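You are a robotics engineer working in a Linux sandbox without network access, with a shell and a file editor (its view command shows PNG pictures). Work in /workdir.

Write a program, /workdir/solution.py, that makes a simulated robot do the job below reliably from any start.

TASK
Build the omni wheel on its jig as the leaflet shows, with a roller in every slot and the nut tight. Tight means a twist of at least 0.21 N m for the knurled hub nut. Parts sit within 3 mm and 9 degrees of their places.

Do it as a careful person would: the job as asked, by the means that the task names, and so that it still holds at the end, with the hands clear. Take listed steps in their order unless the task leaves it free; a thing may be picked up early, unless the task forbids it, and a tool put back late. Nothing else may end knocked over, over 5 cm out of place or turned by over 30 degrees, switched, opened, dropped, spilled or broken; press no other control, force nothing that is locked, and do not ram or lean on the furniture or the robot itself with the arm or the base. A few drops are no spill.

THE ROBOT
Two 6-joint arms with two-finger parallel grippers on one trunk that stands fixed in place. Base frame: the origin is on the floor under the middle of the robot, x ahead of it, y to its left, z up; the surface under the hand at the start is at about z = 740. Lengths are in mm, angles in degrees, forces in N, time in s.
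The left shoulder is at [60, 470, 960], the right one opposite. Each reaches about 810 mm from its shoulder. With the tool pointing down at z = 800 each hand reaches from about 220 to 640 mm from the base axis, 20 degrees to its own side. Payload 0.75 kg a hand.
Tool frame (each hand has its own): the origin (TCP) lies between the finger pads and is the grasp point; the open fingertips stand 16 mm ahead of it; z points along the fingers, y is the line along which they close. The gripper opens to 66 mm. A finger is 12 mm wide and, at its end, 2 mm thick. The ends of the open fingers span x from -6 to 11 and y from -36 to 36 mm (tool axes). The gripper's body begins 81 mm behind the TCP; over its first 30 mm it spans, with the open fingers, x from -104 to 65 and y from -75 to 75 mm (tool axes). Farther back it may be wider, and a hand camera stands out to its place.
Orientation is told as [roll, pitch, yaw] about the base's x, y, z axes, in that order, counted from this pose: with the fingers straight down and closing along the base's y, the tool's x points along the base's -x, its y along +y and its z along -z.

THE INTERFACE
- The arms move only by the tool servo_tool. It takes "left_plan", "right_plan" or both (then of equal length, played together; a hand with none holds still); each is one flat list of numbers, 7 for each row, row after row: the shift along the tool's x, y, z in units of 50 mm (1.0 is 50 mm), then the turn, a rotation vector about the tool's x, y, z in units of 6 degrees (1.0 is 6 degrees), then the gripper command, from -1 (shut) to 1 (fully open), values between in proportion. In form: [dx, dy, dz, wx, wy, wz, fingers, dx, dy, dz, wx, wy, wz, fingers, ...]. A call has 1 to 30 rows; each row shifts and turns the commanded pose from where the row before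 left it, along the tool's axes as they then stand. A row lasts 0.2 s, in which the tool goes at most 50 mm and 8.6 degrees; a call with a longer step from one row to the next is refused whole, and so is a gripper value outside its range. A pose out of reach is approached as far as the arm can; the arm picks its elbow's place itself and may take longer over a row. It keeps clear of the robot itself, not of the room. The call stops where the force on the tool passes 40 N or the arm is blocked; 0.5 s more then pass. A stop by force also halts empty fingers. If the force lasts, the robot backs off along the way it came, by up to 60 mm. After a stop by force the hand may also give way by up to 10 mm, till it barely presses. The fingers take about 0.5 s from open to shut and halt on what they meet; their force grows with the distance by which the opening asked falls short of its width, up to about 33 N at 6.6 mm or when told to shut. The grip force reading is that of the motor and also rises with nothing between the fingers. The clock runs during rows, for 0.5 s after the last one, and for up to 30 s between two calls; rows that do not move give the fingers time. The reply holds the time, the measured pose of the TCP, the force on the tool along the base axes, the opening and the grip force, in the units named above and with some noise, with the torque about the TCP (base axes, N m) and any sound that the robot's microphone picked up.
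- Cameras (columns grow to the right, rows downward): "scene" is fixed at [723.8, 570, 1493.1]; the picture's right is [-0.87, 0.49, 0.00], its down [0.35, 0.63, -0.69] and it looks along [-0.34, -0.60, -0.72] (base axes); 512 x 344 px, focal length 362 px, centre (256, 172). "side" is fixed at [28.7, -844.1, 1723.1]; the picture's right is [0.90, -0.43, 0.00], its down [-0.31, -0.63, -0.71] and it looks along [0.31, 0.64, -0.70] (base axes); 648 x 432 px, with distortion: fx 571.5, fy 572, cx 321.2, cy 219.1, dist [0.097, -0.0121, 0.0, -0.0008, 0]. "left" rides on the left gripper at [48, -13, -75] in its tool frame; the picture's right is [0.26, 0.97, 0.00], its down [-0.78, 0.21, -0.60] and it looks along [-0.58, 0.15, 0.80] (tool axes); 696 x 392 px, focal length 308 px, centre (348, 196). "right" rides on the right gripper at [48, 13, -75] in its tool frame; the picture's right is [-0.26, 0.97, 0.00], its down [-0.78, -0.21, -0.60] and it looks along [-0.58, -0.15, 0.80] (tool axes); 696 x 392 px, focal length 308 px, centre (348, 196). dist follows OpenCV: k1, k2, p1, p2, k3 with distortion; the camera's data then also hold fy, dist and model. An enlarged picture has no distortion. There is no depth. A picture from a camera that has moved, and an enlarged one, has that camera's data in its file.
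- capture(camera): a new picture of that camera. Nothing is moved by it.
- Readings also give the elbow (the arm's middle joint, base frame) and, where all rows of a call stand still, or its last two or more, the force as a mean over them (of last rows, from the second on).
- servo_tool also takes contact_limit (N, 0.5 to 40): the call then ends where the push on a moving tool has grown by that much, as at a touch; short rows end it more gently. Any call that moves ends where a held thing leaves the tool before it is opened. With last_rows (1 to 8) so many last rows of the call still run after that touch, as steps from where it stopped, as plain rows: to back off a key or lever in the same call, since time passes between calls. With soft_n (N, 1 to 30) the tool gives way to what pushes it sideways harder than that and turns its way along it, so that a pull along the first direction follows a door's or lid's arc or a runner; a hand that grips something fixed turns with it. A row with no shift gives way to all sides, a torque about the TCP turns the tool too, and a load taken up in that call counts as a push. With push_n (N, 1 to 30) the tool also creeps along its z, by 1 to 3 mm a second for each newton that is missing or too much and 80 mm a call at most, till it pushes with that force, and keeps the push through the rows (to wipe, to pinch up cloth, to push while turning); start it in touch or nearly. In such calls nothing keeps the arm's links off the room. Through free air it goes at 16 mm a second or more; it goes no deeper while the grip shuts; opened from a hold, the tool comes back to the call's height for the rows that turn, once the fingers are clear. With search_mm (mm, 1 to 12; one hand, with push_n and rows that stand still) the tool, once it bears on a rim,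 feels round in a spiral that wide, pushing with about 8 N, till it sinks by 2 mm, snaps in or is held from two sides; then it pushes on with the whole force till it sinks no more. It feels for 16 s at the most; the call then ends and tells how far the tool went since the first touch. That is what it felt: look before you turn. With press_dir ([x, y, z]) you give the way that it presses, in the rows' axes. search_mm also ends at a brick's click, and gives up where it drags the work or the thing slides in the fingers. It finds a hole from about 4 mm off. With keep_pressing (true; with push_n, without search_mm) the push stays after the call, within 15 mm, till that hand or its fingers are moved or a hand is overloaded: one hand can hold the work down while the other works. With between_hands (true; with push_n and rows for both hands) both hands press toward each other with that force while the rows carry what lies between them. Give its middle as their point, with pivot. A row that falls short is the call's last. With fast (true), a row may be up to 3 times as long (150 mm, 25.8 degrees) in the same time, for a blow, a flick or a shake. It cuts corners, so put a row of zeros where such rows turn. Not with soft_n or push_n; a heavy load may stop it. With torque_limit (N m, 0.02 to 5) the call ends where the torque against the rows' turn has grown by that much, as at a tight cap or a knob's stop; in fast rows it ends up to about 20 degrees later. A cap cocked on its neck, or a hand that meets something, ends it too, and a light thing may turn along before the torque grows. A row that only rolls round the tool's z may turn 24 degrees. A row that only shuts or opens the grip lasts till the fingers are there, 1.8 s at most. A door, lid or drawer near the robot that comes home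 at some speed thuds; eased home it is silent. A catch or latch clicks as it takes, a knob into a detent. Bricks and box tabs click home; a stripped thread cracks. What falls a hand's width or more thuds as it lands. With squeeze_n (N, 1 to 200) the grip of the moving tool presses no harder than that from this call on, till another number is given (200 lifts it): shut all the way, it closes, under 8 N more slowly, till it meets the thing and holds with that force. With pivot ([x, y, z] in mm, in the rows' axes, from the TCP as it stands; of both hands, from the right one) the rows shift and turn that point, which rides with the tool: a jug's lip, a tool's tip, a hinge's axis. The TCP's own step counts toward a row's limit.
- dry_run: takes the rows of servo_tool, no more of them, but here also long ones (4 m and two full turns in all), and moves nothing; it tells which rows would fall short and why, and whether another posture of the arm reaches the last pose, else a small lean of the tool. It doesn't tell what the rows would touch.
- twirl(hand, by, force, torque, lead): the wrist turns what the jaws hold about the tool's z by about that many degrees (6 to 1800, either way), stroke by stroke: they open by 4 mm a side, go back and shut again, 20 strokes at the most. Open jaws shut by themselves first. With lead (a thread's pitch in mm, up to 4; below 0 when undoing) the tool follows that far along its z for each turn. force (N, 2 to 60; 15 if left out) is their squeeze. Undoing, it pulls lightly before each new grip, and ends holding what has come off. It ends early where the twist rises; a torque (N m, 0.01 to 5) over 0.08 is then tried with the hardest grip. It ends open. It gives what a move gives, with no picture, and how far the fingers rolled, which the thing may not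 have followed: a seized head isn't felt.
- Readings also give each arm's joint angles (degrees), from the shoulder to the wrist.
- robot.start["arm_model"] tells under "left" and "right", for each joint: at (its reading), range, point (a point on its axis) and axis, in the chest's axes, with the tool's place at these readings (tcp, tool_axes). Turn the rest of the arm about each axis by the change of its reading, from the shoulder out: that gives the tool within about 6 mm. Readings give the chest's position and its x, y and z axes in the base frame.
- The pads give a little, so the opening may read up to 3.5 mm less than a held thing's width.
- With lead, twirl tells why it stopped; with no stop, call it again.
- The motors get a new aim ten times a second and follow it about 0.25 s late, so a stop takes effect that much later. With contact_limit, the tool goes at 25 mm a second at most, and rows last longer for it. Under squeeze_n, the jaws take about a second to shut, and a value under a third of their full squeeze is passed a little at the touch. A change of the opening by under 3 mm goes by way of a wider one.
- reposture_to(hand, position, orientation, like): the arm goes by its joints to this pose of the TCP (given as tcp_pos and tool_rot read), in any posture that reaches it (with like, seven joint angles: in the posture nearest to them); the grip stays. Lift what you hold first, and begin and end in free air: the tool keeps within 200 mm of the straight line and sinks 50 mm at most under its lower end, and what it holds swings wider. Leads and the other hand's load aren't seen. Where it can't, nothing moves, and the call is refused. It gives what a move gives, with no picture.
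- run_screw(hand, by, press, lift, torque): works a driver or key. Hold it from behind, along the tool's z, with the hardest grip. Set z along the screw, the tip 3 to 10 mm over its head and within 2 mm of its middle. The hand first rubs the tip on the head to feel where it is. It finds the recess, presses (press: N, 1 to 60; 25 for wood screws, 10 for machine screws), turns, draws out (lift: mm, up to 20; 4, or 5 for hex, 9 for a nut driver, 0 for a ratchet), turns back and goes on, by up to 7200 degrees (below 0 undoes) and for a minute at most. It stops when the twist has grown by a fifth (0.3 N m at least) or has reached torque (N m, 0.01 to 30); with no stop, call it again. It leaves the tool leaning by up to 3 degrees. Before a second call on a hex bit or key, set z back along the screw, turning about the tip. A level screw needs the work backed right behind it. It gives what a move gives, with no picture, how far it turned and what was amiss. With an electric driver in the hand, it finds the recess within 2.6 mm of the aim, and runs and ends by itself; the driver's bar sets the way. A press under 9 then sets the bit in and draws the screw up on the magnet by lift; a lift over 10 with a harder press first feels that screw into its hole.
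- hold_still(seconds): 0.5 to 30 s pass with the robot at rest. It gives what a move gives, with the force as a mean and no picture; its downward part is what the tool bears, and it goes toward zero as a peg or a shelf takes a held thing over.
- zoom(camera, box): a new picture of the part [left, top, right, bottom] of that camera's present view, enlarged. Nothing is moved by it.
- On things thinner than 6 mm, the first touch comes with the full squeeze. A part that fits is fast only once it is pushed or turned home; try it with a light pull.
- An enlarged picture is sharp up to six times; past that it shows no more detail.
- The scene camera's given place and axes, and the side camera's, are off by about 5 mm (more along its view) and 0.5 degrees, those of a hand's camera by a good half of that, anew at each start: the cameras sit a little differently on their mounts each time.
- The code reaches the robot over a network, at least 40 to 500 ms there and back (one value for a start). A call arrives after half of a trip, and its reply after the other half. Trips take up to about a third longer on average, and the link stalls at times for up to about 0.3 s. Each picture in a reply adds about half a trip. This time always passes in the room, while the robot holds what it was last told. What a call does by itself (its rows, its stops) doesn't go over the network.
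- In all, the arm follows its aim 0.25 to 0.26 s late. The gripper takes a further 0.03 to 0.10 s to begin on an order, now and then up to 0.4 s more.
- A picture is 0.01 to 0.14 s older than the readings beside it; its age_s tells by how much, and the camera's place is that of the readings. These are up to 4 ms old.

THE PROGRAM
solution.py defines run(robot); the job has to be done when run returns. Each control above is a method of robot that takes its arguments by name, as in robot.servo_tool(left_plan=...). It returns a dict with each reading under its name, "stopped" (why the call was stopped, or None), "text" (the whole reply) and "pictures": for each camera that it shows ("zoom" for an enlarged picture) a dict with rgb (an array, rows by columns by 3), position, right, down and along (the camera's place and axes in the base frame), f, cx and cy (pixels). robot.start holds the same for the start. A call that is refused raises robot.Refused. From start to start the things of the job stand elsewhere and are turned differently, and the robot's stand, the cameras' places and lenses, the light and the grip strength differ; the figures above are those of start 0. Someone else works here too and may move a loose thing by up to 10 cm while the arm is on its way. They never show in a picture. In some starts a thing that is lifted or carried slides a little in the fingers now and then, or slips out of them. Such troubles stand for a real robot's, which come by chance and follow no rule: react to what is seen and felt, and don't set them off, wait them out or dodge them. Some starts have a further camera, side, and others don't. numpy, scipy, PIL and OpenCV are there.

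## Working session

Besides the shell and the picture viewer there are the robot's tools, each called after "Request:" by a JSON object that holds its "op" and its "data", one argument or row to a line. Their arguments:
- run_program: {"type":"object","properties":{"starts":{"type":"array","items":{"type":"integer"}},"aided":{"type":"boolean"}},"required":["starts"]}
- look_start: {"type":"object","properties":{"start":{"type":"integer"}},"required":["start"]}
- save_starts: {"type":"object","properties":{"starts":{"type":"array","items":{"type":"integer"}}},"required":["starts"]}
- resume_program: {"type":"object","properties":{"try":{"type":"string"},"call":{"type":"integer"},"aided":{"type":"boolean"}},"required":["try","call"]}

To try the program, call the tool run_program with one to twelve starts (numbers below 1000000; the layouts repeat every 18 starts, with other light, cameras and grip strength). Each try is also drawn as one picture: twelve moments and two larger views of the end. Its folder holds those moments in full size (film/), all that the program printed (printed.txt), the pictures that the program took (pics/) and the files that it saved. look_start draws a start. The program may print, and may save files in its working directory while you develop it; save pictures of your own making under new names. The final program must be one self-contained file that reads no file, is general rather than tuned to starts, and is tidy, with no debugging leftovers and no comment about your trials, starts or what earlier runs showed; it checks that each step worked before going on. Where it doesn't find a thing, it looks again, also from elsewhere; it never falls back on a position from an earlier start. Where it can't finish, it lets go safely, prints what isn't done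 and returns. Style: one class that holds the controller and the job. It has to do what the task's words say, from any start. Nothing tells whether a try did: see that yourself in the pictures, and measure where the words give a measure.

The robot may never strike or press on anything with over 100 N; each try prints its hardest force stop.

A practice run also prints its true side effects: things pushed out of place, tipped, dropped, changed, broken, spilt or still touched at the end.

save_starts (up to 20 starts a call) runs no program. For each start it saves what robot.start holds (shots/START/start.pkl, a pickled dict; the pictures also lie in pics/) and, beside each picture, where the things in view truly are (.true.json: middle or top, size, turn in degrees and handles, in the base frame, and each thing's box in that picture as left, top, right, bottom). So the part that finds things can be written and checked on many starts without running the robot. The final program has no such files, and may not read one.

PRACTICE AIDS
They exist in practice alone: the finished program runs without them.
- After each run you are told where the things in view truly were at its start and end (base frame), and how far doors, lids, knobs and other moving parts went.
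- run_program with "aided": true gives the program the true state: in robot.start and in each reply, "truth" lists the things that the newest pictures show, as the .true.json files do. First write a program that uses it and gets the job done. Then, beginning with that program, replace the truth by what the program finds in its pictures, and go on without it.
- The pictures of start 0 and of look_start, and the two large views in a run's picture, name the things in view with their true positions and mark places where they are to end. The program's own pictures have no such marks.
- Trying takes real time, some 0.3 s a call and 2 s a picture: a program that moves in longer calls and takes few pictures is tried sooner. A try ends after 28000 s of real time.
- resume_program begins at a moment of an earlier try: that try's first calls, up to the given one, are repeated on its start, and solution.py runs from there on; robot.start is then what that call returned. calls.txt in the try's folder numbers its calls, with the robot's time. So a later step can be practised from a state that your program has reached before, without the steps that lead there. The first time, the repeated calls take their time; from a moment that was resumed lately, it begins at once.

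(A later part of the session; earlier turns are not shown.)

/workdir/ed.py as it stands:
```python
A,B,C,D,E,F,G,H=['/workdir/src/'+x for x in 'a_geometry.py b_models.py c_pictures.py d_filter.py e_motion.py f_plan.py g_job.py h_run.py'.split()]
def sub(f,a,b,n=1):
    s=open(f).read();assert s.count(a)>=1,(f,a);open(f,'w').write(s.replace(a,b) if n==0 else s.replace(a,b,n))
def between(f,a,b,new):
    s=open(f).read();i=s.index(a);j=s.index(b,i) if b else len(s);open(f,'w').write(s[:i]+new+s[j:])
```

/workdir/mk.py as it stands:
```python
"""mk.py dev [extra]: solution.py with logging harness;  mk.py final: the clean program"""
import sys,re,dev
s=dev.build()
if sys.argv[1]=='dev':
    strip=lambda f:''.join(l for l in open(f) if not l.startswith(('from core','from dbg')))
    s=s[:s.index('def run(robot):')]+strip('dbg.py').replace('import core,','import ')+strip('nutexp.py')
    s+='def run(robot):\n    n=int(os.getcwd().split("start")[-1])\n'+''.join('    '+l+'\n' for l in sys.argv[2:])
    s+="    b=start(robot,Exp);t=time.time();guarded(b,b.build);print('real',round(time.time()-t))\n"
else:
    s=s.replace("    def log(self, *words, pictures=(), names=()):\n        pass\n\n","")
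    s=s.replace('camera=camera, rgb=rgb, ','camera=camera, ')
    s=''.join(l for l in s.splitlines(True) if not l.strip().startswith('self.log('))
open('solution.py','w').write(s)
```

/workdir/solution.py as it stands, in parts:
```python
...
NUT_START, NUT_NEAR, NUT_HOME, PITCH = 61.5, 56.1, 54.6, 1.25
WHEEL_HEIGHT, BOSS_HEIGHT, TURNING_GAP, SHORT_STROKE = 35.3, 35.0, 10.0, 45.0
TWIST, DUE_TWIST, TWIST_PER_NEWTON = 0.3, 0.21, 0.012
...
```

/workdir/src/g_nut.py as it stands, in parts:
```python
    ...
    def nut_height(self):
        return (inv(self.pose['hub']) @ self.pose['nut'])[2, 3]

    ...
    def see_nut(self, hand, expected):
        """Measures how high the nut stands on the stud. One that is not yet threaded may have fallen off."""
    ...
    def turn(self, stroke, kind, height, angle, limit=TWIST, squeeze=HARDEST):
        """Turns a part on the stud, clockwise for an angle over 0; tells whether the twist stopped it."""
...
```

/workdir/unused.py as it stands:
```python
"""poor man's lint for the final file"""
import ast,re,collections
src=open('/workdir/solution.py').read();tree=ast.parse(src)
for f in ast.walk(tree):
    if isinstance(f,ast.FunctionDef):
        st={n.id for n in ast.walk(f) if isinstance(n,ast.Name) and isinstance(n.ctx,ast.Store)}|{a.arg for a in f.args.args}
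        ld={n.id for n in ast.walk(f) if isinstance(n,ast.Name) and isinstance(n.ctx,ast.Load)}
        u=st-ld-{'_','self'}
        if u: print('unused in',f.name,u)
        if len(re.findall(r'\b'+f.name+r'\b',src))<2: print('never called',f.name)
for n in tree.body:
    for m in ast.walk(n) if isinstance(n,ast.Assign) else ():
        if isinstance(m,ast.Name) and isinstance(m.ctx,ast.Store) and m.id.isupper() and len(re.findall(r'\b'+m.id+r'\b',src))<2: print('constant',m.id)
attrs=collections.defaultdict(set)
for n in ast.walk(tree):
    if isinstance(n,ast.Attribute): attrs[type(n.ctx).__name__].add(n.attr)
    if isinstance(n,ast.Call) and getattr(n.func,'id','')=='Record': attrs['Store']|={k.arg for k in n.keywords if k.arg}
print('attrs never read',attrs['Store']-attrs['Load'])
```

```bash
cd /workdir && cat > /tmp/e6.py <<'EOF'
import sys;sys.path.insert(0,'/workdir')
from ed import *
N='/workdir/src/g_nut.py'
between(N,"        mark = height = self.nut_height()\n        stops = slips = 0","    def screw",'''        mark = height = self.nut_height()
        stops, slips = [], 0
        while len(stops) < 2 and slips < 6:
            limit = max(TWIST - 0.03 * slips, DUE_TWIST)
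            stopped = self.turn(stroke, 'nut', height, SHORT_STROKE if self.snug else stroke.span, limit)
            height = self.see_nut(stroke.hand, height)
            if stopped:
                stops.append(limit)
            elif mark - height < 0.5 * PITCH * stroke.span / 360:
                slips += 1
            else:
                mark, stops, slips = height, [], 0
            self.snug = self.snug or len(stops) + slips > 0
        if height > NUT_HOME + 1.2:
            raise self.Setback('the nut binds before it is home')
        if stops:
            print(f'The nut is home and stopped the hand at a twist of {max(stops):.2f} N m.')
        elif self.hold * TWIST_PER_NEWTON >= DUE_TWIST:
            print(f'The nut is home and stays put in a grip reckoned at {self.hold * TWIST_PER_NEWTON:.2f} N m.')
        else:
            raise self.Setback('the fingers slip on the nut before it is tight')

''')
EOF
python3 /tmp/e6.py && python3 mk.py final && python3 -W ignore /tmp/m.py | tail -3 && awk 'length>120' solution.py; python3 unused.py; grep -nE "open\(|pickle|truth|import " solution.py; grep -n "#" solution.py | grep -v -- "-----" ; sed -n '/--- mounting a part/,/def measure/p' solution.py; sed -n '/--- the job/,$p' solution.py
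```

```text
The nut is home and stopped the hand at a twist of 0.24 N m.
The wheel is built and its nut is tight.
841.4000000000427 True
never called __init__
attrs never read set()
8:import itertools
9:from collections import Counter
10:from functools import lru_cache
11:from types import SimpleNamespace as Record
13:import cv2
14:import numpy as np
15:from numpy.linalg import inv, norm
16:from scipy.spatial import KDTree
17:from scipy.spatial.transform import Rotation
286:# period: the turn after which a part looks the same; stride: the steps in which its turn is sought.
287:# radius, height and colour: how it shows on the table; colour as ranges of log red/green, log blue/green
288:# and log brightness against the table's. share: how much of its outline has to be found.
289:# width: what the fingers close on. topple: how far from upright it may lie after a fall.
290:# rests: the tilts at which it may be let go on the table.
    # --------------------------------------------------------------------------------- mounting a part

    def choose(self, seat, names):
        """The best plan to fill a seat; its own hand comes first, and parts that are near and untried."""
        for hands in ([seat.hand], [OTHER[seat.hand]]) if seat.hand else (HANDS,):
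            plans = []
            for hand in hands:
                shoulder = self.arms[hand].shoulder[:2]
                names.sort(key=lambda name: (self.tries[hand, name], norm(self.pose[name][:2, 3] - shoulder)))
                plans += itertools.islice(filter(None, (self.plan(hand, name, seat) for name in names)), 1)
            if plans:
                return max(plans, key=lambda plan: plan.merit - self.tries[plan.hand, plan.name])
        return None

    def take(self, plan):
        """Picks up the part of a plan, and gives the plan by which it is then held."""
        hand, name, seat = plan.hand, plan.name, plan.seat

        def tool():
            return self.pose[name] @ plan.taken @ plan.grasp

        self.stand_by(OTHER[hand])
        for _ in range(4):
            planned = tool()
            self.arms[hand].grip = grip_for(plan.opening)
            self.travel(hand, shift(z=HOVER - NEARLY) @ backed_off(planned, NEARLY))
            self.locate(hand, name, anew=True)
            moved = step_of(inv(planned) @ tool())
            if norm(moved[:3]) < 5 and norm(moved[3:]) < 8:
                break
            plan = self.plan(hand, name, seat)
            if plan is None:
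                raise self.Setback(f'the {seat.kind} cannot be reached')
        self.straight(hand, backed_off(tool(), NEARLY))
        self.locate(hand, name, anew=False)
        self.settle(hand, backed_off(tool(), NEARLY), within=1.0, upright=3)
        self.straight(hand, backed_off(tool(), 0.5), stride=5)
        self.tries[hand, name] += 1
        for rise in (0, 1.5):
            plan.grasp = inv(self.pose[name] @ plan.taken) @ shift(z=rise) @ tool()
            self.settle(hand, tool(), within=0.8, tries=3, upright=1.5)
            self.set_fingers(hand, 0, SQUEEZE)
            if abs(self.arms[hand].width + PAD_GIVE - plan.width) < 1.3:
                break
            self.set_fingers(hand, plan.opening)
        else:
            raise self.Setback(f'the fingers did not take the {seat.kind} cleanly')
        lift, self.arms[hand].plan = self.way_out(name), plan
        if self.is_loose(name):
            self.homes[name] = self.on_table(name)
        self.fallen.pop(name, None)
        self.attach(name, hand, shift(*FINGERTIP), [1.5, 0.3, 1.5, 1, 3, 1],
                    rest=shift(*np.negative(FINGERTIP)) @ inv(plan.grasp))
        self.update_poses()
        self.straight(hand, shift(z=lift) @ self.pose[hand], learn=False)
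        return plan

    def holds(self, hand):
        """Whether the fingers are still about as far apart as the part that they took."""
        arm = self.arms[hand]
        return bool(self.held_by(hand)) and -5 < arm.width + PAD_GIVE - arm.plan.width < 3.5

    def way_out(self, name):
        """How far a part has to be lifted to be free, also of the stud."""
        x, y, z = (inv(self.pose['jig']) @ self.pose[name])[:3, 3]
        return max(LIFT, STUD_TOP + 10 - z) if np.hypot(x, y) < 20 and name != 'hub' else LIFT

    def measure(self, hand, seat):
    # --------------------------------------------------------------------------------- the job

    def set_down(self, plan):
        """Sets the held part on the table. One that is let go tilted has to be looked at anew."""
        self.bring_over(plan)
        self.line_up(plan, 7)
        self.lower(plan)
        self.let_go(plan)
        if plan.seat.tilt:
            self.stand_by(plan.hand)
            self.forget(plan.name)

    def move_aside(self, seat, names):
        """Takes a part that cannot be mounted as it lies to a place on the table, righting it if need be."""
        for name in names:
            for place in self.resting_places(name):
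                plan = self.choose(place, [name])
                if plan:
                    return self.set_down(self.take(plan))
        for name in names:
            self.forget(name)
        for name in self.missing(seat.kind):
            self.fallen.setdefault(name, self.on_table('jig')[:3, 3])
        raise self.Setback(f'no {seat.kind} is to be had')

    def put_back(self, hand):
        plan = self.arms[hand].plan
        self.straight(hand, shift(z=self.way_out(plan.name)) @ self.pose[hand], learn=False)
        self.replan(plan, self.resting_places(plan.name))
        self.set_down(plan)

    def put_down(self, hand):
        """Lowers the held part where it is, until it bears on something or is at the table."""
        name = self.held_by(hand)
        height = apply(self.on_table(name), self.model_of(name).corners)[:, 2].min()
        self.attempt(self.straight, hand, shift(z=-height) @ self.pose[hand], learn=False, contact_limit=20)

    def clear_hand(self, hand):
        """Leaves a hand empty and away from the things. A part lost over the jig may be in its seat."""
        arm = self.arms[hand]
        self.send(hand, [arm.aim] * 3)
        for way in (self.put_back, self.put_back, self.put_down):
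            if self.holds(hand):
                self.attempt(way, hand)
        name, low = self.held_by(hand), self.on_table(hand)[2, 3] < 100
        if name:
            self.forget(name)
        if arm.grip == -1:
            self.set_fingers(hand, max(arm.width + 8, 26))
        if low:
            self.withdraw(hand, 30)
        if name and arm.plan.seat.parent != 'table' and norm(self.lost[-1][:2] - self.pose['jig'][:2, 3]) < 80:
            seat = arm.plan.seat
            self.things[name] = seat.kind
            self.attach(name, seat.parent, seat.pose @ arm.plan.set, np.zeros(6))
            self.update_poses()
            self.check(seat, name, hand)

    def unused(self, kind):
        return [name for name in NAMES[kind] if name in self.things and name not in self.seated.values()]

    def fill(self, seat):
        """Mounts a part in a seat. What a plate is to cover is looked at again if it may have been disturbed."""
        if self.lost or not self.unused(seat.kind):
            self.search()
        names, covered = self.unused(seat.kind), []
        in_the_way = [name for name in names if self.is_astray(name)
                      and norm((self.pose[name] - self.pose['jig'])[:2, 3]) < 75 + KINDS[seat.kind].radius]
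        if seat.kind == 'roller':
            azimuth = 30 * round((seat.azimuth - bearing(self.pose[seat.parent][:2, 0])) / 30)
            seat.pose = spin('z', azimuth) @ shift(*NOTCH) @ spin('z', 90)
        elif seat.kind == 'spoked plate':
            covered = [other for other in SEATS if other.kind in ('slotted plate', 'roller')]
        elif seat.kind == 'slotted plate' and any(self.tries[hand, seat.kind] for hand in HANDS):
            covered = SEATS[:1]
        if covered and not in_the_way:
            self.inspect(covered)
        plan = None if covered and in_the_way else self.choose(seat, in_the_way or names)
        if plan:
            self.mount(plan)
        else:
            self.move_aside(seat, in_the_way or names)

    def close_wheel(self):
        """Screws the nut tight and sees that the wheel then stands true on its jig."""
        self.screw()
        self.view_wheel()
        wheel = inv(self.pose['jig']) @ self.pose['spoked plate']
        if norm(wheel[:3, 3] - [0, 0, WHEEL_HEIGHT]) > 2.5 or tilt(wheel) > 3 or abs(self.wheel_turn()) > 8:
            raise self.Setback('the wheel does not stand true on its jig')
        self.closed = True

    def empty_seats(self):
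        return [seat for seat in SEATS if seat.label not in self.seated]

    def advance(self):
        """Does the next step of the job."""
        if 'jig' not in self.things:
            self.survey()
        elif self.empty_seats():
            self.fill(self.empty_seats()[0])
        else:
            self.close_wheel()

    def attempt(self, step, *arguments, **options):
        """Runs a step and tells whether it worked."""
        try:
            step(*arguments, **options)
        except (self.Setback, self.robot.Refused, np.linalg.LinAlgError) as setback:
            print(f'Setback: {setback}')
            return False
        return True

    def build(self):
        """Does the job. A step that fails is tried anew with cleared hands, up to so many times."""
        attempts = Counter()
        while not self.closed and attempts[len(self.seated)] < PATIENCE:
            attempts[len(self.seated)] += 1
            if not self.attempt(self.advance):
                for hand in HANDS:
                    if not self.attempt(self.clear_hand, hand):
                        self.attempt(self.clear_hand, hand)
        for hand in HANDS if 'jig' in self.things else ():
            self.attempt(self.stand_by, hand)
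        undone = [f'mounting the {seat.label}' for seat in self.empty_seats()]
        undone += [] if self.closed else ['tightening the nut on a wheel that stands true']
        print('Not done: ' + ', '.join(undone) if undone else 'The wheel is built and its nut is tight.')


def run(robot):
    WheelBuilder(robot).build()
```

```bash
cd /workdir && python3 mk.py final && python3 -W ignore /tmp/m.py | tail -5; python3 unused.py; wc solution.py; diff solution.py old/final_030.py
```

```text
504 nut 54.60 54.60 0.80 0.00 [0.00 0.00 0.00 0.00 0.00 0.00]
510 nut 54.60 54.60 0.80 0.00 [0.00 0.00 0.00 0.00 0.00 0.00]
The nut is home and stopped the hand at a twist of 0.24 N m.
The wheel is built and its nut is tight.
841.4000000000427 True
never called __init__
attrs never read set()
 1836 10847 94253 solution.py
1673,1676c1673,1676
<         stops, slips = [], 0
<         while len(stops) < 2 and slips < 6:
<             limit = max(TWIST - 0.03 * slips, DUE_TWIST)
<             stopped = self.turn(stroke, 'nut', height, SHORT_STROKE if self.snug else stroke.span, limit)
---
>         stops = slips = 0
>         while stops < 2 and slips < 6:
>             angle = SHORT_STROKE if self.snug else stroke.span
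>             stopped = self.turn(stroke, 'nut', height, angle, max(TWIST - 0.03 * slips, DUE_TWIST))
1679c1679
<                 stops.append(limit)
---
>                 stops += 1
1683,1684c1683,1684
<                 mark, stops, slips = height, [], 0
<             self.snug = self.snug or len(stops) + slips > 0
---
>                 mark, stops, slips = height, 0, 0
>             self.snug = self.snug or stops + slips > 0
1687,1691c1687
<         if stops:
<             print(f'The nut is home and stopped the hand at a twist of {max(stops):.2f} N m.')
<         elif self.hold * TWIST_PER_NEWTON >= DUE_TWIST:
<             print(f'The nut is home and stays put in a grip reckoned at {self.hold * TWIST_PER_NEWTON:.2f} N m.')
<         else:
---
>         if not stops and self.hold * TWIST_PER_NEWTON < DUE_TWIST:
```

Request:
{"op": "run_program", "data": {
  "starts": [124,125,126,127,128,129,130,131,132,133,134,135]
}}

```text
start 124: the program ran to its end; ended at 1313 s after 728 calls; force stops 0; side effects: none; picture: runs/031_start124/film.png
truly, at the start (base frame, mm): hexagon hub middle [416.0, -2.0, 773.0], turned -42.0 degrees; slotted plate middle [603.0, 182.0, 748.0], turned -100.0 degrees; spoked plate middle [636.0, -176.0, 750.0], turned -102.0 degrees; clamp collar middle [428.0, 143.0, 744.0], turned -68.0 degrees; rubber roller middle [423.0, 322.0, 756.0], turned -88.0 degrees; rubber roller middle [425.0, 274.0, 756.0], turned -88.0 degrees; rubber roller middle [427.0, 226.0, 756.0], turned -88.0 degrees; rubber roller middle [479.0, 324.0, 756.0], turned -88.0 degrees; rubber roller middle [481.0, 276.0, 756.0], turned -88.0 degrees; rubber roller middle [483.0, 228.0, 756.0], turned -88.0 degrees; rubber roller middle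 [431.0, -254.0, 756.0], turned -90.0 degrees; rubber roller middle [431.0, -302.0, 756.0], turned -90.0 degrees; rubber roller middle [431.0, -350.0, 756.0], turned -90.0 degrees; rubber roller middle [487.0, -254.0, 756.0], turned -90.0 degrees; rubber roller middle [487.0, -302.0, 756.0], turned -90.0 degrees; rubber roller middle [487.0, -350.0, 756.0], turned -90.0 degrees
truly, at the end (base frame, mm): hexagon hub middle [565.0, 0.0, 782.0], turned -34.0 degrees; slotted plate middle [565.0, 0.0, 767.0], turned -153.0 degrees; spoked plate middle [565.0, 0.0, 785.0], turned -63.0 degrees; clamp collar middle [565.0, -1.0, 799.0], turned 32.0 degrees; rubber roller middle [611.0, 24.0, 771.0], turned -63.0 degrees; rubber roller middle [593.0, 44.0, 771.0], turned -32.0 degrees; rubber roller middle [568.0, 52.0, 771.0], turned -3.0 degrees; rubber roller middle [542.0, 46.0, 771.0], turned 27.0 degrees; rubber roller middle [522.0, 28.0, 771.0], turned -123.0 degrees; rubber roller middle [514.0, 2.0, 771.0], turned -93.0 degrees; rubber roller middle [589.0, -46.0, 771.0], turned -152.0 degrees; rubber roller middle [609.0, -28.0, 771.0], turned 58.0 degrees; rubber roller middle [617.0, -2.0, 771.0], turned 88.0 degrees; rubber roller middle [520.0, -25.0, 771.0], turned -63.0 degrees; rubber roller middle [537.0, -45.0, 771.0], turned -33.0 degrees; rubber roller middle [563.0, -52.0, 771.0], turned -3.0 degrees
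The nut is home and stopped the hand at a twist of 0.30 N m.
The wheel is built and its nut is tight.

start 125: the program ran to its end; ended at 1193 s after 640 calls; force stops 0; side effects: none; picture: runs/031_start125/film.png
truly, at the start (base frame, mm): hexagon hub middle [518.0, -186.0, 773.0], turned -44.0 degrees; slotted plate middle [637.0, 141.0, 748.0], turned -96.0 degrees; spoked plate middle [636.0, -168.0, 750.0], turned -94.0 degrees; clamp collar middle [516.0, 95.0, 744.0], turned -117.0 degrees; rubber roller middle [406.0, 346.0, 756.0], turned -91.0 degrees; rubber roller middle [405.0, 298.0, 756.0], turned -91.0 degrees; rubber roller middle [405.0, 250.0, 756.0], turned -91.0 degrees; rubber roller middle [462.0, 345.0, 756.0], turned -91.0 degrees; rubber roller middle [461.0, 297.0, 756.0], turned -91.0 degrees; rubber roller middle [461.0, 249.0, 756.0], turned -91.0 degrees; rubber roller middle [377.0, -237.0, 756.0], turned -82.0 degrees; rubber roller middle [384.0, -284.0, 756.0], turned -82.0 degrees; rubber roller middle [391.0, -332.0, 756.0], turned -82.0 degrees; rubber roller middle [433.0, -229.0, 756.0], turned -82.0 degrees; rubber roller middle [439.0, -277.0, 756.0], turned -82.0 degrees; rubber roller middle [446.0, -324.0, 756.0], turned -82.0 degrees
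truly, at the end (base frame, mm): hexagon hub middle [565.0, 0.0, 782.0], turned 27.0 degrees; slotted plate middle [565.0, 0.0, 767.0], turned -91.0 degrees; spoked plate middle [565.0, 0.0, 785.0], turned -61.0 degrees; clamp collar middle [565.0, 1.0, 799.0], turned -130.0 degrees; rubber roller middle [610.0, 25.0, 771.0], turned 119.0 degrees; rubber roller middle [591.0, 44.0, 771.0], turned -31.0 degrees; rubber roller middle [566.0, 52.0, 771.0], turned -1.0 degrees; rubber roller middle [540.0, 45.0, 771.0], turned 29.0 degrees; rubber roller middle [520.0, 26.0, 771.0], turned 59.0 degrees; rubber roller middle [513.0, 1.0, 771.0], turned -91.0 degrees; rubber roller middle [590.0, -45.0, 771.0], turned -151.0 degrees; rubber roller middle [610.0, -26.0, 771.0], turned -121.0 degrees; rubber roller middle [617.0, -1.0, 771.0], turned 89.0 degrees; rubber roller middle [519.0, -24.0, 771.0], turned 119.0 degrees; rubber roller middle [538.0, -44.0, 771.0], turned -31.0 degrees; rubber roller middle [564.0, -51.0, 771.0], turned -1.0 degrees
The nut is home and stopped the hand at a twist of 0.30 N m.
The wheel is built and its nut is tight.

start 126: the program ran to its end; ended at 1280 s after 679 calls; force stops 0; side effects: none; picture: runs/031_start126/film.png
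truly, at the start (base frame, mm): hexagon hub middle [530.0, -151.0, 773.0], turned -61.0 degrees; slotted plate middle [632.0, 239.0, 748.0], turned -87.0 degrees; spoked plate middle [648.0, -215.0, 750.0], turned -104.0 degrees; clamp collar middle [387.0, 38.0, 744.0], turned -128.0 degrees; rubber roller middle [393.0, 314.0, 756.0], turned -130.0 degrees; rubber roller middle [363.0, 277.0, 756.0], turned -130.0 degrees; rubber roller middle [332.0, 240.0, 756.0], turned -130.0 degrees; rubber roller middle [437.0, 278.0, 756.0], turned -130.0 degrees; rubber roller middle [406.0, 241.0, 756.0], turned -130.0 degrees; rubber roller middle [375.0, 204.0, 756.0], turned -130.0 degrees; rubber roller middle [445.0, -241.0, 756.0], turned -116.0 degrees; rubber roller middle [424.0, -285.0, 756.0], turned -116.0 degrees; rubber roller middle [403.0, -328.0, 756.0], turned -116.0 degrees; rubber roller middle [495.0, -266.0, 756.0], turned -116.0 degrees; rubber roller middle [474.0, -309.0, 756.0], turned -116.0 degrees; rubber roller middle [454.0, -352.0, 756.0], turned -116.0 degrees
truly, at the end (base frame, mm): hexagon hub middle [565.0, 0.0, 782.0], turned -32.0 degrees; slotted plate middle [565.0, 0.0, 767.0], turned -150.0 degrees; spoked plate middle [565.0, 0.0, 785.0], turned -29.0 degrees; clamp collar middle [565.0, 0.0, 799.0], turned 176.0 degrees; rubber roller middle [591.0, 45.0, 771.0], turned 150.0 degrees; rubber roller middle [610.0, 27.0, 771.0], turned -60.0 degrees; rubber roller middle [616.0, 0.0, 771.0], turned 90.0 degrees; rubber roller middle [520.0, 26.0, 771.0], turned 60.0 degrees; rubber roller middle [540.0, 45.0, 771.0], turned -150.0 degrees; rubber roller middle [566.0, 52.0, 771.0], turned -180.0 degrees; rubber roller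 middle [521.0, -26.0, 771.0], turned 120.0 degrees; rubber roller middle [591.0, -45.0, 771.0], turned -150.0 degrees; rubber roller middle [610.0, -26.0, 771.0], turned -120.0 degrees; rubber roller middle [513.0, -1.0, 771.0], turned -90.0 degrees; rubber roller middle [539.0, -46.0, 771.0], turned -30.0 degrees; rubber roller middle [565.0, -52.0, 771.0], turned 180.0 degrees
The nut is home and stopped the hand at a twist of 0.21 N m.
The wheel is built and its nut is tight.

start 127: the program ran to its end; ended at 1296 s after 623 calls; force stops 0; side effects: none; picture: runs/031_start127/film.png
truly, at the start (base frame, mm): hexagon hub middle [428.0, -129.0, 773.0], turned -112.0 degrees; slotted plate middle [628.0, 200.0, 748.0], turned -78.0 degrees; spoked plate middle [648.0, -190.0, 750.0], turned -95.0 degrees; clamp collar middle [468.0, 49.0, 744.0], turned -93.0 degrees; rubber roller middle [415.0, 299.0, 756.0], turned -72.0 degrees; rubber roller middle [430.0, 253.0, 756.0], turned -72.0 degrees; rubber roller middle [445.0, 207.0, 756.0], turned -72.0 degrees; rubber roller middle [468.0, 316.0, 756.0], turned -72.0 degrees; rubber roller middle [483.0, 271.0, 756.0], turned -72.0 degrees; rubber roller middle [498.0, 225.0, 756.0], turned -72.0 degrees; rubber roller middle [435.0, -243.0, 756.0], turned -90.0 degrees; rubber roller middle [435.0, -291.0, 756.0], turned -90.0 degrees; rubber roller middle [435.0, -339.0, 756.0], turned -90.0 degrees; rubber roller middle [491.0, -244.0, 756.0], turned -90.0 degrees; rubber roller middle [491.0, -292.0, 756.0], turned -90.0 degrees; rubber roller middle [491.0, -340.0, 756.0], turned -90.0 degrees
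truly, at the end (base frame, mm): hexagon hub middle [565.0, 0.0, 782.0], turned -33.0 degrees; slotted plate middle [565.0, 0.0, 767.0], turned -31.0 degrees; spoked plate middle [565.0, 0.0, 785.0], turned -61.0 degrees; clamp collar middle [566.0, 0.0, 799.0], turned -99.0 degrees; rubber roller middle [611.0, 25.0, 771.0], turned -62.0 degrees; rubber roller middle [592.0, 44.0, 771.0], turned -32.0 degrees; rubber roller middle [541.0, 46.0, 771.0], turned -151.0 degrees; rubber roller middle [567.0, 52.0, 771.0], turned -1.0 degrees; rubber roller middle [521.0, 27.0, 771.0], turned -121.0 degrees; rubber roller middle [514.0, 1.0, 771.0], turned -91.0 degrees; rubber roller middle [591.0, -46.0, 771.0], turned -151.0 degrees; rubber roller middle [610.0, -27.0, 771.0], turned -120.0 degrees; rubber roller middle [617.0, -1.0, 771.0], turned -91.0 degrees; rubber roller middle [520.0, -25.0, 771.0], turned -61.0 degrees; rubber roller middle [539.0, -45.0, 771.0], turned 149.0 degrees; rubber roller middle [564.0, -53.0, 771.0], turned 179.0 degrees
The nut is home and stopped the hand at a twist of 0.30 N m.
The wheel is built and its nut is tight.

start 128: the program ran to its end; ended at 1430 s after 769 calls; force stops 0; side effects: none; picture: runs/031_start128/film.png
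truly, at the start (base frame, mm): hexagon hub middle [441.0, -31.0, 773.0], turned -80.0 degrees; slotted plate middle [631.0, 217.0, 748.0], turned -84.0 degrees; spoked plate middle [643.0, -184.0, 750.0], turned -97.0 degrees; clamp collar middle [415.0, 30.0, 744.0], turned -108.0 degrees; rubber roller middle [431.0, 313.0, 756.0], turned -109.0 degrees; rubber roller middle [416.0, 267.0, 756.0], turned -109.0 degrees; rubber roller middle [401.0, 222.0, 756.0], turned -109.0 degrees; rubber roller middle [484.0, 295.0, 756.0], turned -109.0 degrees; rubber roller middle [469.0, 249.0, 756.0], turned -109.0 degrees; rubber roller middle [454.0, 204.0, 756.0], turned -109.0 degrees; rubber roller middle [391.0, -257.0, 756.0], turned -67.0 degrees; rubber roller middle [410.0, -301.0, 756.0], turned -67.0 degrees; rubber roller middle [428.0, -345.0, 756.0], turned -67.0 degrees; rubber roller middle [442.0, -235.0, 756.0], turned -67.0 degrees; rubber roller middle [461.0, -279.0, 756.0], turned -67.0 degrees; rubber roller middle [480.0, -323.0, 756.0], turned -67.0 degrees
truly, at the end (base frame, mm): hexagon hub middle [565.0, 0.0, 782.0], turned -31.0 degrees; slotted plate middle [565.0, 0.0, 767.0], turned -150.0 degrees; spoked plate middle [565.0, 0.0, 785.0], turned -59.0 degrees; clamp collar middle [566.0, 0.0, 799.0], turned -67.0 degrees; rubber roller middle [616.0, 0.0, 771.0], turned -90.0 degrees; rubber roller middle [610.0, 26.0, 771.0], turned 120.0 degrees; rubber roller middle [590.0, 45.0, 771.0], turned -30.0 degrees; rubber roller middle [540.0, 45.0, 771.0], turned -150.0 degrees; rubber roller middle [565.0, 51.0, 771.0], turned 0.0 degrees; rubber roller middle [520.0, 26.0, 771.0], turned 60.0 degrees; rubber roller middle [565.0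, -52.0, 771.0], turned -180.0 degrees; rubber roller middle [610.0, -26.0, 771.0], turned 60.0 degrees; rubber roller middle [591.0, -45.0, 771.0], turned -149.0 degrees; rubber roller middle [513.0, -1.0, 771.0], turned 90.0 degrees; rubber roller middle [539.0, -46.0, 771.0], turned 150.0 degrees; rubber roller middle [521.0, -27.0, 771.0], turned 120.0 degrees
Setback: the roller is no longer where it was
Setback: the roller is no longer where it was
The nut is home and stopped the hand at a twist of 0.30 N m.
The wheel is built and its nut is tight.

start 129: the program ran to its end; ended at 1347 s after 685 calls; force stops 0; side effects: none; picture: runs/031_start129/film.png
truly, at the start (base frame, mm): hexagon hub middle [396.0, -118.0, 773.0], turned -99.0 degrees; slotted plate middle [639.0, 201.0, 748.0], turned -103.0 degrees; spoked plate middle [613.0, -157.0, 750.0], turned -93.0 degrees; clamp collar middle [372.0, -4.0, 744.0], turned -57.0 degrees; rubber roller middle [399.0, 305.0, 756.0], turned -64.0 degrees; rubber roller middle [420.0, 261.0, 756.0], turned -64.0 degrees; rubber roller middle [441.0, 218.0, 756.0], turned -64.0 degrees; rubber roller middle [450.0, 329.0, 756.0], turned -64.0 degrees; rubber roller middle [470.0, 286.0, 756.0], turned -64.0 degrees; rubber roller middle [491.0, 242.0, 756.0], turned -64.0 degrees; rubber roller middle [442.0, -206.0, 756.0], turned -90.0 degrees; rubber roller middle [442.0, -254.0, 756.0], turned -90.0 degrees; rubber roller middle [443.0, -302.0, 756.0], turned -90.0 degrees; rubber roller middle [498.0, -205.0, 756.0], turned -90.0 degrees; rubber roller middle [498.0, -253.0, 756.0], turned -90.0 degrees; rubber roller middle [499.0, -301.0, 756.0], turned -90.0 degrees
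truly, at the end (base frame, mm): hexagon hub middle [565.0, 0.0, 782.0], turned 146.0 degrees; slotted plate middle [565.0, 0.0, 767.0], turned -152.0 degrees; spoked plate middle [565.0, -1.0, 785.0], turned -31.0 degrees; clamp collar middle [565.0, -1.0, 799.0], turned 33.0 degrees; rubber roller middle [611.0, 24.0, 771.0], turned -62.0 degrees; rubber roller middle [566.0, 51.0, 771.0], turned 178.0 degrees; rubber roller middle [520.0, 27.0, 771.0], turned -122.0 degrees; rubber roller middle [592.0, 44.0, 771.0], turned -32.0 degrees; rubber roller middle [540.0, 45.0, 771.0], turned -152.0 degrees; rubber roller middle [512.0, 1.0, 771.0], turned -91.0 degrees; rubber roller middle [590.0, -45.0, 771.0], turned -152.0 degrees; rubber roller middle [610.0, -27.0, 771.0], turned 58.0 degrees; rubber roller middle [617.0, -2.0, 771.0], turned -90.0 degrees; rubber roller middle [520.0, -25.0, 771.0], turned -62.0 degrees; rubber roller middle [538.0, -44.0, 771.0], turned 148.0 degrees; rubber roller middle [564.0, -52.0, 771.0], turned 178.0 degrees
The nut is home and stopped the hand at a twist of 0.27 N m.
The wheel is built and its nut is tight.

start 130: the program ran to its end; ended at 1385 s after 692 calls; force stops 0; side effects: none; picture: runs/031_start130/film.png
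truly, at the start (base frame, mm): hexagon hub middle [375.0, -81.0, 773.0], turned -106.0 degrees; slotted plate middle [637.0, 164.0, 748.0], turned -72.0 degrees; spoked plate middle [644.0, -205.0, 750.0], turned -95.0 degrees; clamp collar middle [482.0, 130.0, 744.0], turned -118.0 degrees; rubber roller middle [400.0, 323.0, 756.0], turned -58.0 degrees; rubber roller middle [425.0, 282.0, 756.0], turned -58.0 degrees; rubber roller middle [451.0, 241.0, 756.0], turned -58.0 degrees; rubber roller middle [447.0, 353.0, 756.0], turned -58.0 degrees; rubber roller middle [473.0, 312.0, 756.0], turned -58.0 degrees; rubber roller middle [498.0, 271.0, 756.0], turned -58.0 degrees; rubber roller middle [474.0, -220.0, 756.0], turned -111.0 degrees; rubber roller middle [457.0, -265.0, 756.0], turned -111.0 degrees; rubber roller middle [439.0, -309.0, 756.0], turned -111.0 degrees; rubber roller middle [526.0, -240.0, 756.0], turned -111.0 degrees; rubber roller middle [509.0, -285.0, 756.0], turned -111.0 degrees; rubber roller middle [491.0, -330.0, 756.0], turned -111.0 degrees
truly, at the end (base frame, mm): hexagon hub middle [565.0, 0.0, 782.0], turned -32.0 degrees; slotted plate middle [565.0, 0.0, 767.0], turned -90.0 degrees; spoked plate middle [565.0, 0.0, 785.0], turned -119.0 degrees; clamp collar middle [565.0, 0.0, 799.0], turned -22.0 degrees; rubber roller middle [610.0, 26.0, 771.0], turned -60.0 degrees; rubber roller middle [564.0, 52.0, 771.0], turned 180.0 degrees; rubber roller middle [520.0, 25.0, 771.0], turned 60.0 degrees; rubber roller middle [590.0, 45.0, 771.0], turned -30.0 degrees; rubber roller middle [538.0, 44.0, 771.0], turned -150.0 degrees; rubber roller middle [512.0, -1.0, 771.0], turned 90.0 degrees; rubber roller middle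 [565.0, -52.0, 771.0], turned 0.0 degrees; rubber roller middle [611.0, -26.0, 771.0], turned -120.0 degrees; rubber roller middle [616.0, 0.0, 771.0], turned 90.0 degrees; rubber roller middle [519.0, -26.0, 771.0], turned 121.0 degrees; rubber roller middle [539.0, -45.0, 771.0], turned 150.0 degrees; rubber roller middle [591.0, -44.0, 771.0], turned -150.0 degrees
The nut is home and stopped the hand at a twist of 0.30 N m.
The wheel is built and its nut is tight.

start 131: the program ran to its end; ended at 1310 s after 661 calls; force stops 0; side effects: none; picture: runs/031_start131/film.png
truly, at the start (base frame, mm): hexagon hub middle [501.0, -119.0, 773.0], turned -101.0 degrees; slotted plate middle [638.0, 230.0, 748.0], turned -52.0 degrees; spoked plate middle [632.0, -214.0, 750.0], turned -72.0 degrees; clamp collar middle [419.0, 105.0, 744.0], turned -65.0 degrees; rubber roller middle [433.0, 307.0, 756.0], turned -105.0 degrees; rubber roller middle [420.0, 261.0, 756.0], turned -105.0 degrees; rubber roller middle [408.0, 215.0, 756.0], turned -105.0 degrees; rubber roller middle [487.0, 293.0, 756.0], turned -105.0 degrees; rubber roller middle [474.0, 246.0, 756.0], turned -105.0 degrees; rubber roller middle [462.0, 200.0, 756.0], turned -105.0 degrees; rubber roller middle [400.0, -203.0, 756.0], turned -107.0 degrees; rubber roller middle [386.0, -249.0, 756.0], turned -107.0 degrees; rubber roller middle [372.0, -295.0, 756.0], turned -107.0 degrees; rubber roller middle [453.0, -219.0, 756.0], turned -107.0 degrees; rubber roller middle [439.0, -265.0, 756.0], turned -107.0 degrees; rubber roller middle [426.0, -311.0, 756.0], turned -107.0 degrees
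truly, at the end (base frame, mm): hexagon hub middle [565.0, 0.0, 782.0], turned -33.0 degrees; slotted plate middle [565.0, 0.0, 767.0], turned -91.0 degrees; spoked plate middle [565.0, 0.0, 785.0], turned -30.0 degrees; clamp collar middle [565.0, 0.0, 799.0], turned -142.0 degrees; rubber roller middle [610.0, 25.0, 771.0], turned 119.0 degrees; rubber roller middle [591.0, 44.0, 771.0], turned -31.0 degrees; rubber roller middle [565.0, 52.0, 771.0], turned -1.0 degrees; rubber roller middle [539.0, 45.0, 771.0], turned -151.0 degrees; rubber roller middle [520.0, 26.0, 771.0], turned 59.0 degrees; rubber roller middle [513.0, 0.0, 771.0], turned 90.0 degrees; rubber roller middle [539.0, -44.0, 771.0], turned -31.0 degrees; rubber roller middle [610.0, -26.0, 771.0], turned -121.0 degrees; rubber roller middle [617.0, 0.0, 771.0], turned 90.0 degrees; rubber roller middle [520.0, -25.0, 771.0], turned 121.0 degrees; rubber roller middle [565.0, -51.0, 771.0], turned 179.0 degrees; rubber roller middle [591.0, -45.0, 771.0], turned -151.0 degrees
The nut is home and stopped the hand at a twist of 0.27 N m.
The wheel is built and its nut is tight.

start 132: the program ran to its end; ended at 1132 s after 667 calls; force stops 0; side effects: none; picture: runs/031_start132/film.png
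truly, at the start (base frame, mm): hexagon hub middle [510.0, -132.0, 773.0], turned -113.0 degrees; slotted plate middle [626.0, 216.0, 748.0], turned -97.0 degrees; spoked plate middle [660.0, -147.0, 750.0], turned -90.0 degrees; clamp collar middle [434.0, 138.0, 744.0], turned -86.0 degrees; rubber roller middle [380.0, 310.0, 756.0], turned -53.0 degrees; rubber roller middle [409.0, 272.0, 756.0], turned -53.0 degrees; rubber roller middle [438.0, 233.0, 756.0], turned -53.0 degrees; rubber roller middle [425.0, 344.0, 756.0], turned -53.0 degrees; rubber roller middle [454.0, 305.0, 756.0], turned -53.0 degrees; rubber roller middle [483.0, 267.0, 756.0], turned -53.0 degrees; rubber roller middle [427.0, -239.0, 756.0], turned -104.0 degrees; rubber roller middle [415.0, -286.0, 756.0], turned -104.0 degrees; rubber roller middle [403.0, -332.0, 756.0], turned -104.0 degrees; rubber roller middle [481.0, -253.0, 756.0], turned -104.0 degrees; rubber roller middle [469.0, -299.0, 756.0], turned -104.0 degrees; rubber roller middle [458.0, -346.0, 756.0], turned -104.0 degrees
truly, at the end (base frame, mm): hexagon hub middle [565.0, 0.0, 782.0], turned -31.0 degrees; slotted plate middle [565.0, 0.0, 767.0], turned -149.0 degrees; spoked plate middle [565.0, 0.0, 785.0], turned -88.0 degrees; clamp collar middle [564.0, 0.0, 799.0], turned -167.0 degrees; rubber roller middle [609.0, 27.0, 771.0], turned 121.0 degrees; rubber roller middle [563.0, 52.0, 771.0], turned -179.0 degrees; rubber roller middle [519.0, 24.0, 771.0], turned 61.0 degrees; rubber roller middle [589.0, 45.0, 771.0], turned -29.0 degrees; rubber roller middle [538.0, 44.0, 771.0], turned 31.0 degrees; rubber roller middle [513.0, -1.0, 771.0], turned 92.0 degrees; rubber roller middle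 [566.0, -51.0, 771.0], turned 0.0 degrees; rubber roller middle [610.0, -24.0, 771.0], turned -119.0 degrees; rubber roller middle [617.0, 2.0, 771.0], turned 92.0 degrees; rubber roller middle [520.0, -27.0, 771.0], turned 122.0 degrees; rubber roller middle [540.0, -45.0, 771.0], turned 151.0 degrees; rubber roller middle [592.0, -44.0, 771.0], turned -149.0 degrees
The nut is home and stopped the hand at a twist of 0.30 N m.
The wheel is built and its nut is tight.

start 133: the program ran to its end; ended at 1160 s after 615 calls; force stops 0; side effects: none; picture: runs/031_start133/film.png
truly, at the start (base frame, mm): hexagon hub middle [531.0, -91.0, 773.0], turned -44.0 degrees; slotted plate middle [638.0, 171.0, 748.0], turned -95.0 degrees; spoked plate middle [650.0, -163.0, 750.0], turned -110.0 degrees; clamp collar middle [372.0, -2.0, 744.0], turned -97.0 degrees; rubber roller middle [410.0, 315.0, 756.0], turned -93.0 degrees; rubber roller middle [408.0, 267.0, 756.0], turned -93.0 degrees; rubber roller middle [405.0, 219.0, 756.0], turned -93.0 degrees; rubber roller middle [466.0, 313.0, 756.0], turned -93.0 degrees; rubber roller middle [464.0, 265.0, 756.0], turned -93.0 degrees; rubber roller middle [461.0, 217.0, 756.0], turned -93.0 degrees; rubber roller middle [416.0, -237.0, 756.0], turned -106.0 degrees; rubber roller middle [403.0, -283.0, 756.0], turned -106.0 degrees; rubber roller middle [390.0, -330.0, 756.0], turned -106.0 degrees; rubber roller middle [470.0, -252.0, 756.0], turned -106.0 degrees; rubber roller middle [457.0, -299.0, 756.0], turned -106.0 degrees; rubber roller middle [444.0, -345.0, 756.0], turned -106.0 degrees
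truly, at the end (base frame, mm): hexagon hub middle [565.0, 0.0, 782.0], turned -93.0 degrees; slotted plate middle [565.0, 0.0, 767.0], turned -90.0 degrees; spoked plate middle [565.0, 0.0, 785.0], turned -89.0 degrees; clamp collar middle [565.0, 0.0, 799.0], turned -67.0 degrees; rubber roller middle [617.0, 0.0, 771.0], turned -90.0 degrees; rubber roller middle [610.0, 26.0, 771.0], turned -60.0 degrees; rubber roller middle [591.0, 45.0, 771.0], turned -30.0 degrees; rubber roller middle [565.0, 51.0, 771.0], turned -180.0 degrees; rubber roller middle [539.0, 44.0, 771.0], turned -150.0 degrees; rubber roller middle [520.0, 25.0, 771.0], turned -120.0 degrees; rubber roller middle [539.0, -45.0, 771.0], turned -30.0 degrees; rubber roller middle [591.0, -44.0, 771.0], turned -150.0 degrees; rubber roller middle [610.0, -25.0, 771.0], turned -120.0 degrees; rubber roller middle [513.0, 0.0, 771.0], turned -89.0 degrees; rubber roller middle [520.0, -26.0, 771.0], turned 120.0 degrees; rubber roller middle [566.0, -52.0, 771.0], turned 0.0 degrees
The nut is home and stopped the hand at a twist of 0.30 N m.
The wheel is built and its nut is tight.

start 134: the program ran to its end; ended at 1453 s after 697 calls; force stops 0; side effects: none; picture: runs/031_start134/film.png
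truly, at the start (base frame, mm): hexagon hub middle [423.0, -103.0, 773.0], turned -89.0 degrees; slotted plate middle [632.0, 188.0, 748.0], turned -82.0 degrees; spoked plate middle [620.0, -158.0, 750.0], turned -80.0 degrees; clamp collar middle [498.0, 119.0, 744.0], turned -90.0 degrees; rubber roller middle [462.0, 313.0, 756.0], turned -95.0 degrees; rubber roller middle [458.0, 265.0, 756.0], turned -95.0 degrees; rubber roller middle [455.0, 217.0, 756.0], turned -95.0 degrees; rubber roller middle [518.0, 308.0, 756.0], turned -95.0 degrees; rubber roller middle [514.0, 260.0, 756.0], turned -95.0 degrees; rubber roller middle [510.0, 212.0, 756.0], turned -95.0 degrees; rubber roller middle [384.0, -241.0, 756.0], turned -76.0 degrees; rubber roller middle [396.0, -288.0, 756.0], turned -76.0 degrees; rubber roller middle [407.0, -335.0, 756.0], turned -76.0 degrees; rubber roller middle [439.0, -228.0, 756.0], turned -76.0 degrees; rubber roller middle [450.0, -275.0, 756.0], turned -76.0 degrees; rubber roller middle [462.0, -321.0, 756.0], turned -76.0 degrees
truly, at the end (base frame, mm): hexagon hub middle [565.0, 0.0, 782.0], turned -153.0 degrees; slotted plate middle [565.0, 0.0, 767.0], turned -92.0 degrees; spoked plate middle [565.0, 0.0, 785.0], turned -92.0 degrees; clamp collar middle [565.0, 0.0, 799.0], turned -155.0 degrees; rubber roller middle [611.0, 24.0, 771.0], turned -62.0 degrees; rubber roller middle [592.0, 43.0, 771.0], turned 148.0 degrees; rubber roller middle [567.0, 52.0, 771.0], turned 178.0 degrees; rubber roller middle [541.0, 46.0, 771.0], turned -152.0 degrees; rubber roller middle [521.0, 27.0, 771.0], turned 58.0 degrees; rubber roller middle [513.0, 1.0, 771.0], turned 88.0 degrees; rubber roller middle [589.0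, -46.0, 771.0], turned -152.0 degrees; rubber roller middle [609.0, -28.0, 771.0], turned -122.0 degrees; rubber roller middle [617.0, -2.0, 771.0], turned -92.0 degrees; rubber roller middle [520.0, -25.0, 771.0], turned 118.0 degrees; rubber roller middle [538.0, -44.0, 771.0], turned 148.0 degrees; rubber roller middle [563.0, -52.0, 771.0], turned 179.0 degrees
The nut is home and stopped the hand at a twist of 0.21 N m.
The wheel is built and its nut is tight.

start 135: the program ran to its end; ended at 1352 s after 787 calls; force stops 0; side effects: none; picture: runs/031_start135/film.png
truly, at the start (base frame, mm): hexagon hub middle [445.0, -134.0, 773.0], turned -99.0 degrees; slotted plate middle [630.0, 224.0, 748.0], turned -69.0 degrees; spoked plate middle [621.0, -146.0, 750.0], turned -83.0 degrees; clamp collar middle [524.0, 92.0, 744.0], turned -101.0 degrees; rubber roller middle [443.0, 348.0, 756.0], turned -112.0 degrees; rubber roller middle [425.0, 304.0, 756.0], turned -112.0 degrees; rubber roller middle [407.0, 260.0, 756.0], turned -112.0 degrees; rubber roller middle [495.0, 327.0, 756.0], turned -112.0 degrees; rubber roller middle [477.0, 283.0, 756.0], turned -112.0 degrees; rubber roller middle [459.0, 238.0, 756.0], turned -112.0 degrees; rubber roller middle [451.0, -225.0, 756.0], turned -106.0 degrees; rubber roller middle [438.0, -271.0, 756.0], turned -106.0 degrees; rubber roller middle [425.0, -317.0, 756.0], turned -106.0 degrees; rubber roller middle [505.0, -240.0, 756.0], turned -106.0 degrees; rubber roller middle [492.0, -286.0, 756.0], turned -106.0 degrees; rubber roller middle [479.0, -332.0, 756.0], turned -106.0 degrees
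truly, at the end (base frame, mm): hexagon hub middle [565.0, 0.0, 782.0], turned 147.0 degrees; slotted plate middle [565.0, 0.0, 767.0], turned -31.0 degrees; spoked plate middle [565.0, 0.0, 785.0], turned -60.0 degrees; clamp collar middle [565.0, -1.0, 799.0], turned -64.0 degrees; rubber roller middle [591.0, 44.0, 771.0], turned 149.0 degrees; rubber roller middle [610.0, 25.0, 771.0], turned 119.0 degrees; rubber roller middle [566.0, 51.0, 771.0], turned -1.0 degrees; rubber roller middle [521.0, 26.0, 771.0], turned 59.0 degrees; rubber roller middle [540.0, 45.0, 771.0], turned -151.0 degrees; rubber roller middle [513.0, 0.0, 771.0], turned -91.0 degrees; rubber roller middle [564.0, -52.0, 771.0], turned -1.0 degrees; rubber roller middle [609.0, -26.0, 771.0], turned -121.0 degrees; rubber roller middle [616.0, -1.0, 771.0], turned 89.0 degrees; rubber roller middle [520.0, -25.0, 771.0], turned 119.0 degrees; rubber roller middle [539.0, -45.0, 771.0], turned -31.0 degrees; rubber roller middle [590.0, -45.0, 771.0], turned -151.0 degrees
Setback: the right arm was stopped: stopped in row 8 (right hand): the held thing left the tool; the commanded pose is now the measured one
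Setback: the spoked plate does not sit in its place
The nut is home and stopped the hand at a twist of 0.24 N m.
The wheel is built and its nut is tight.
```

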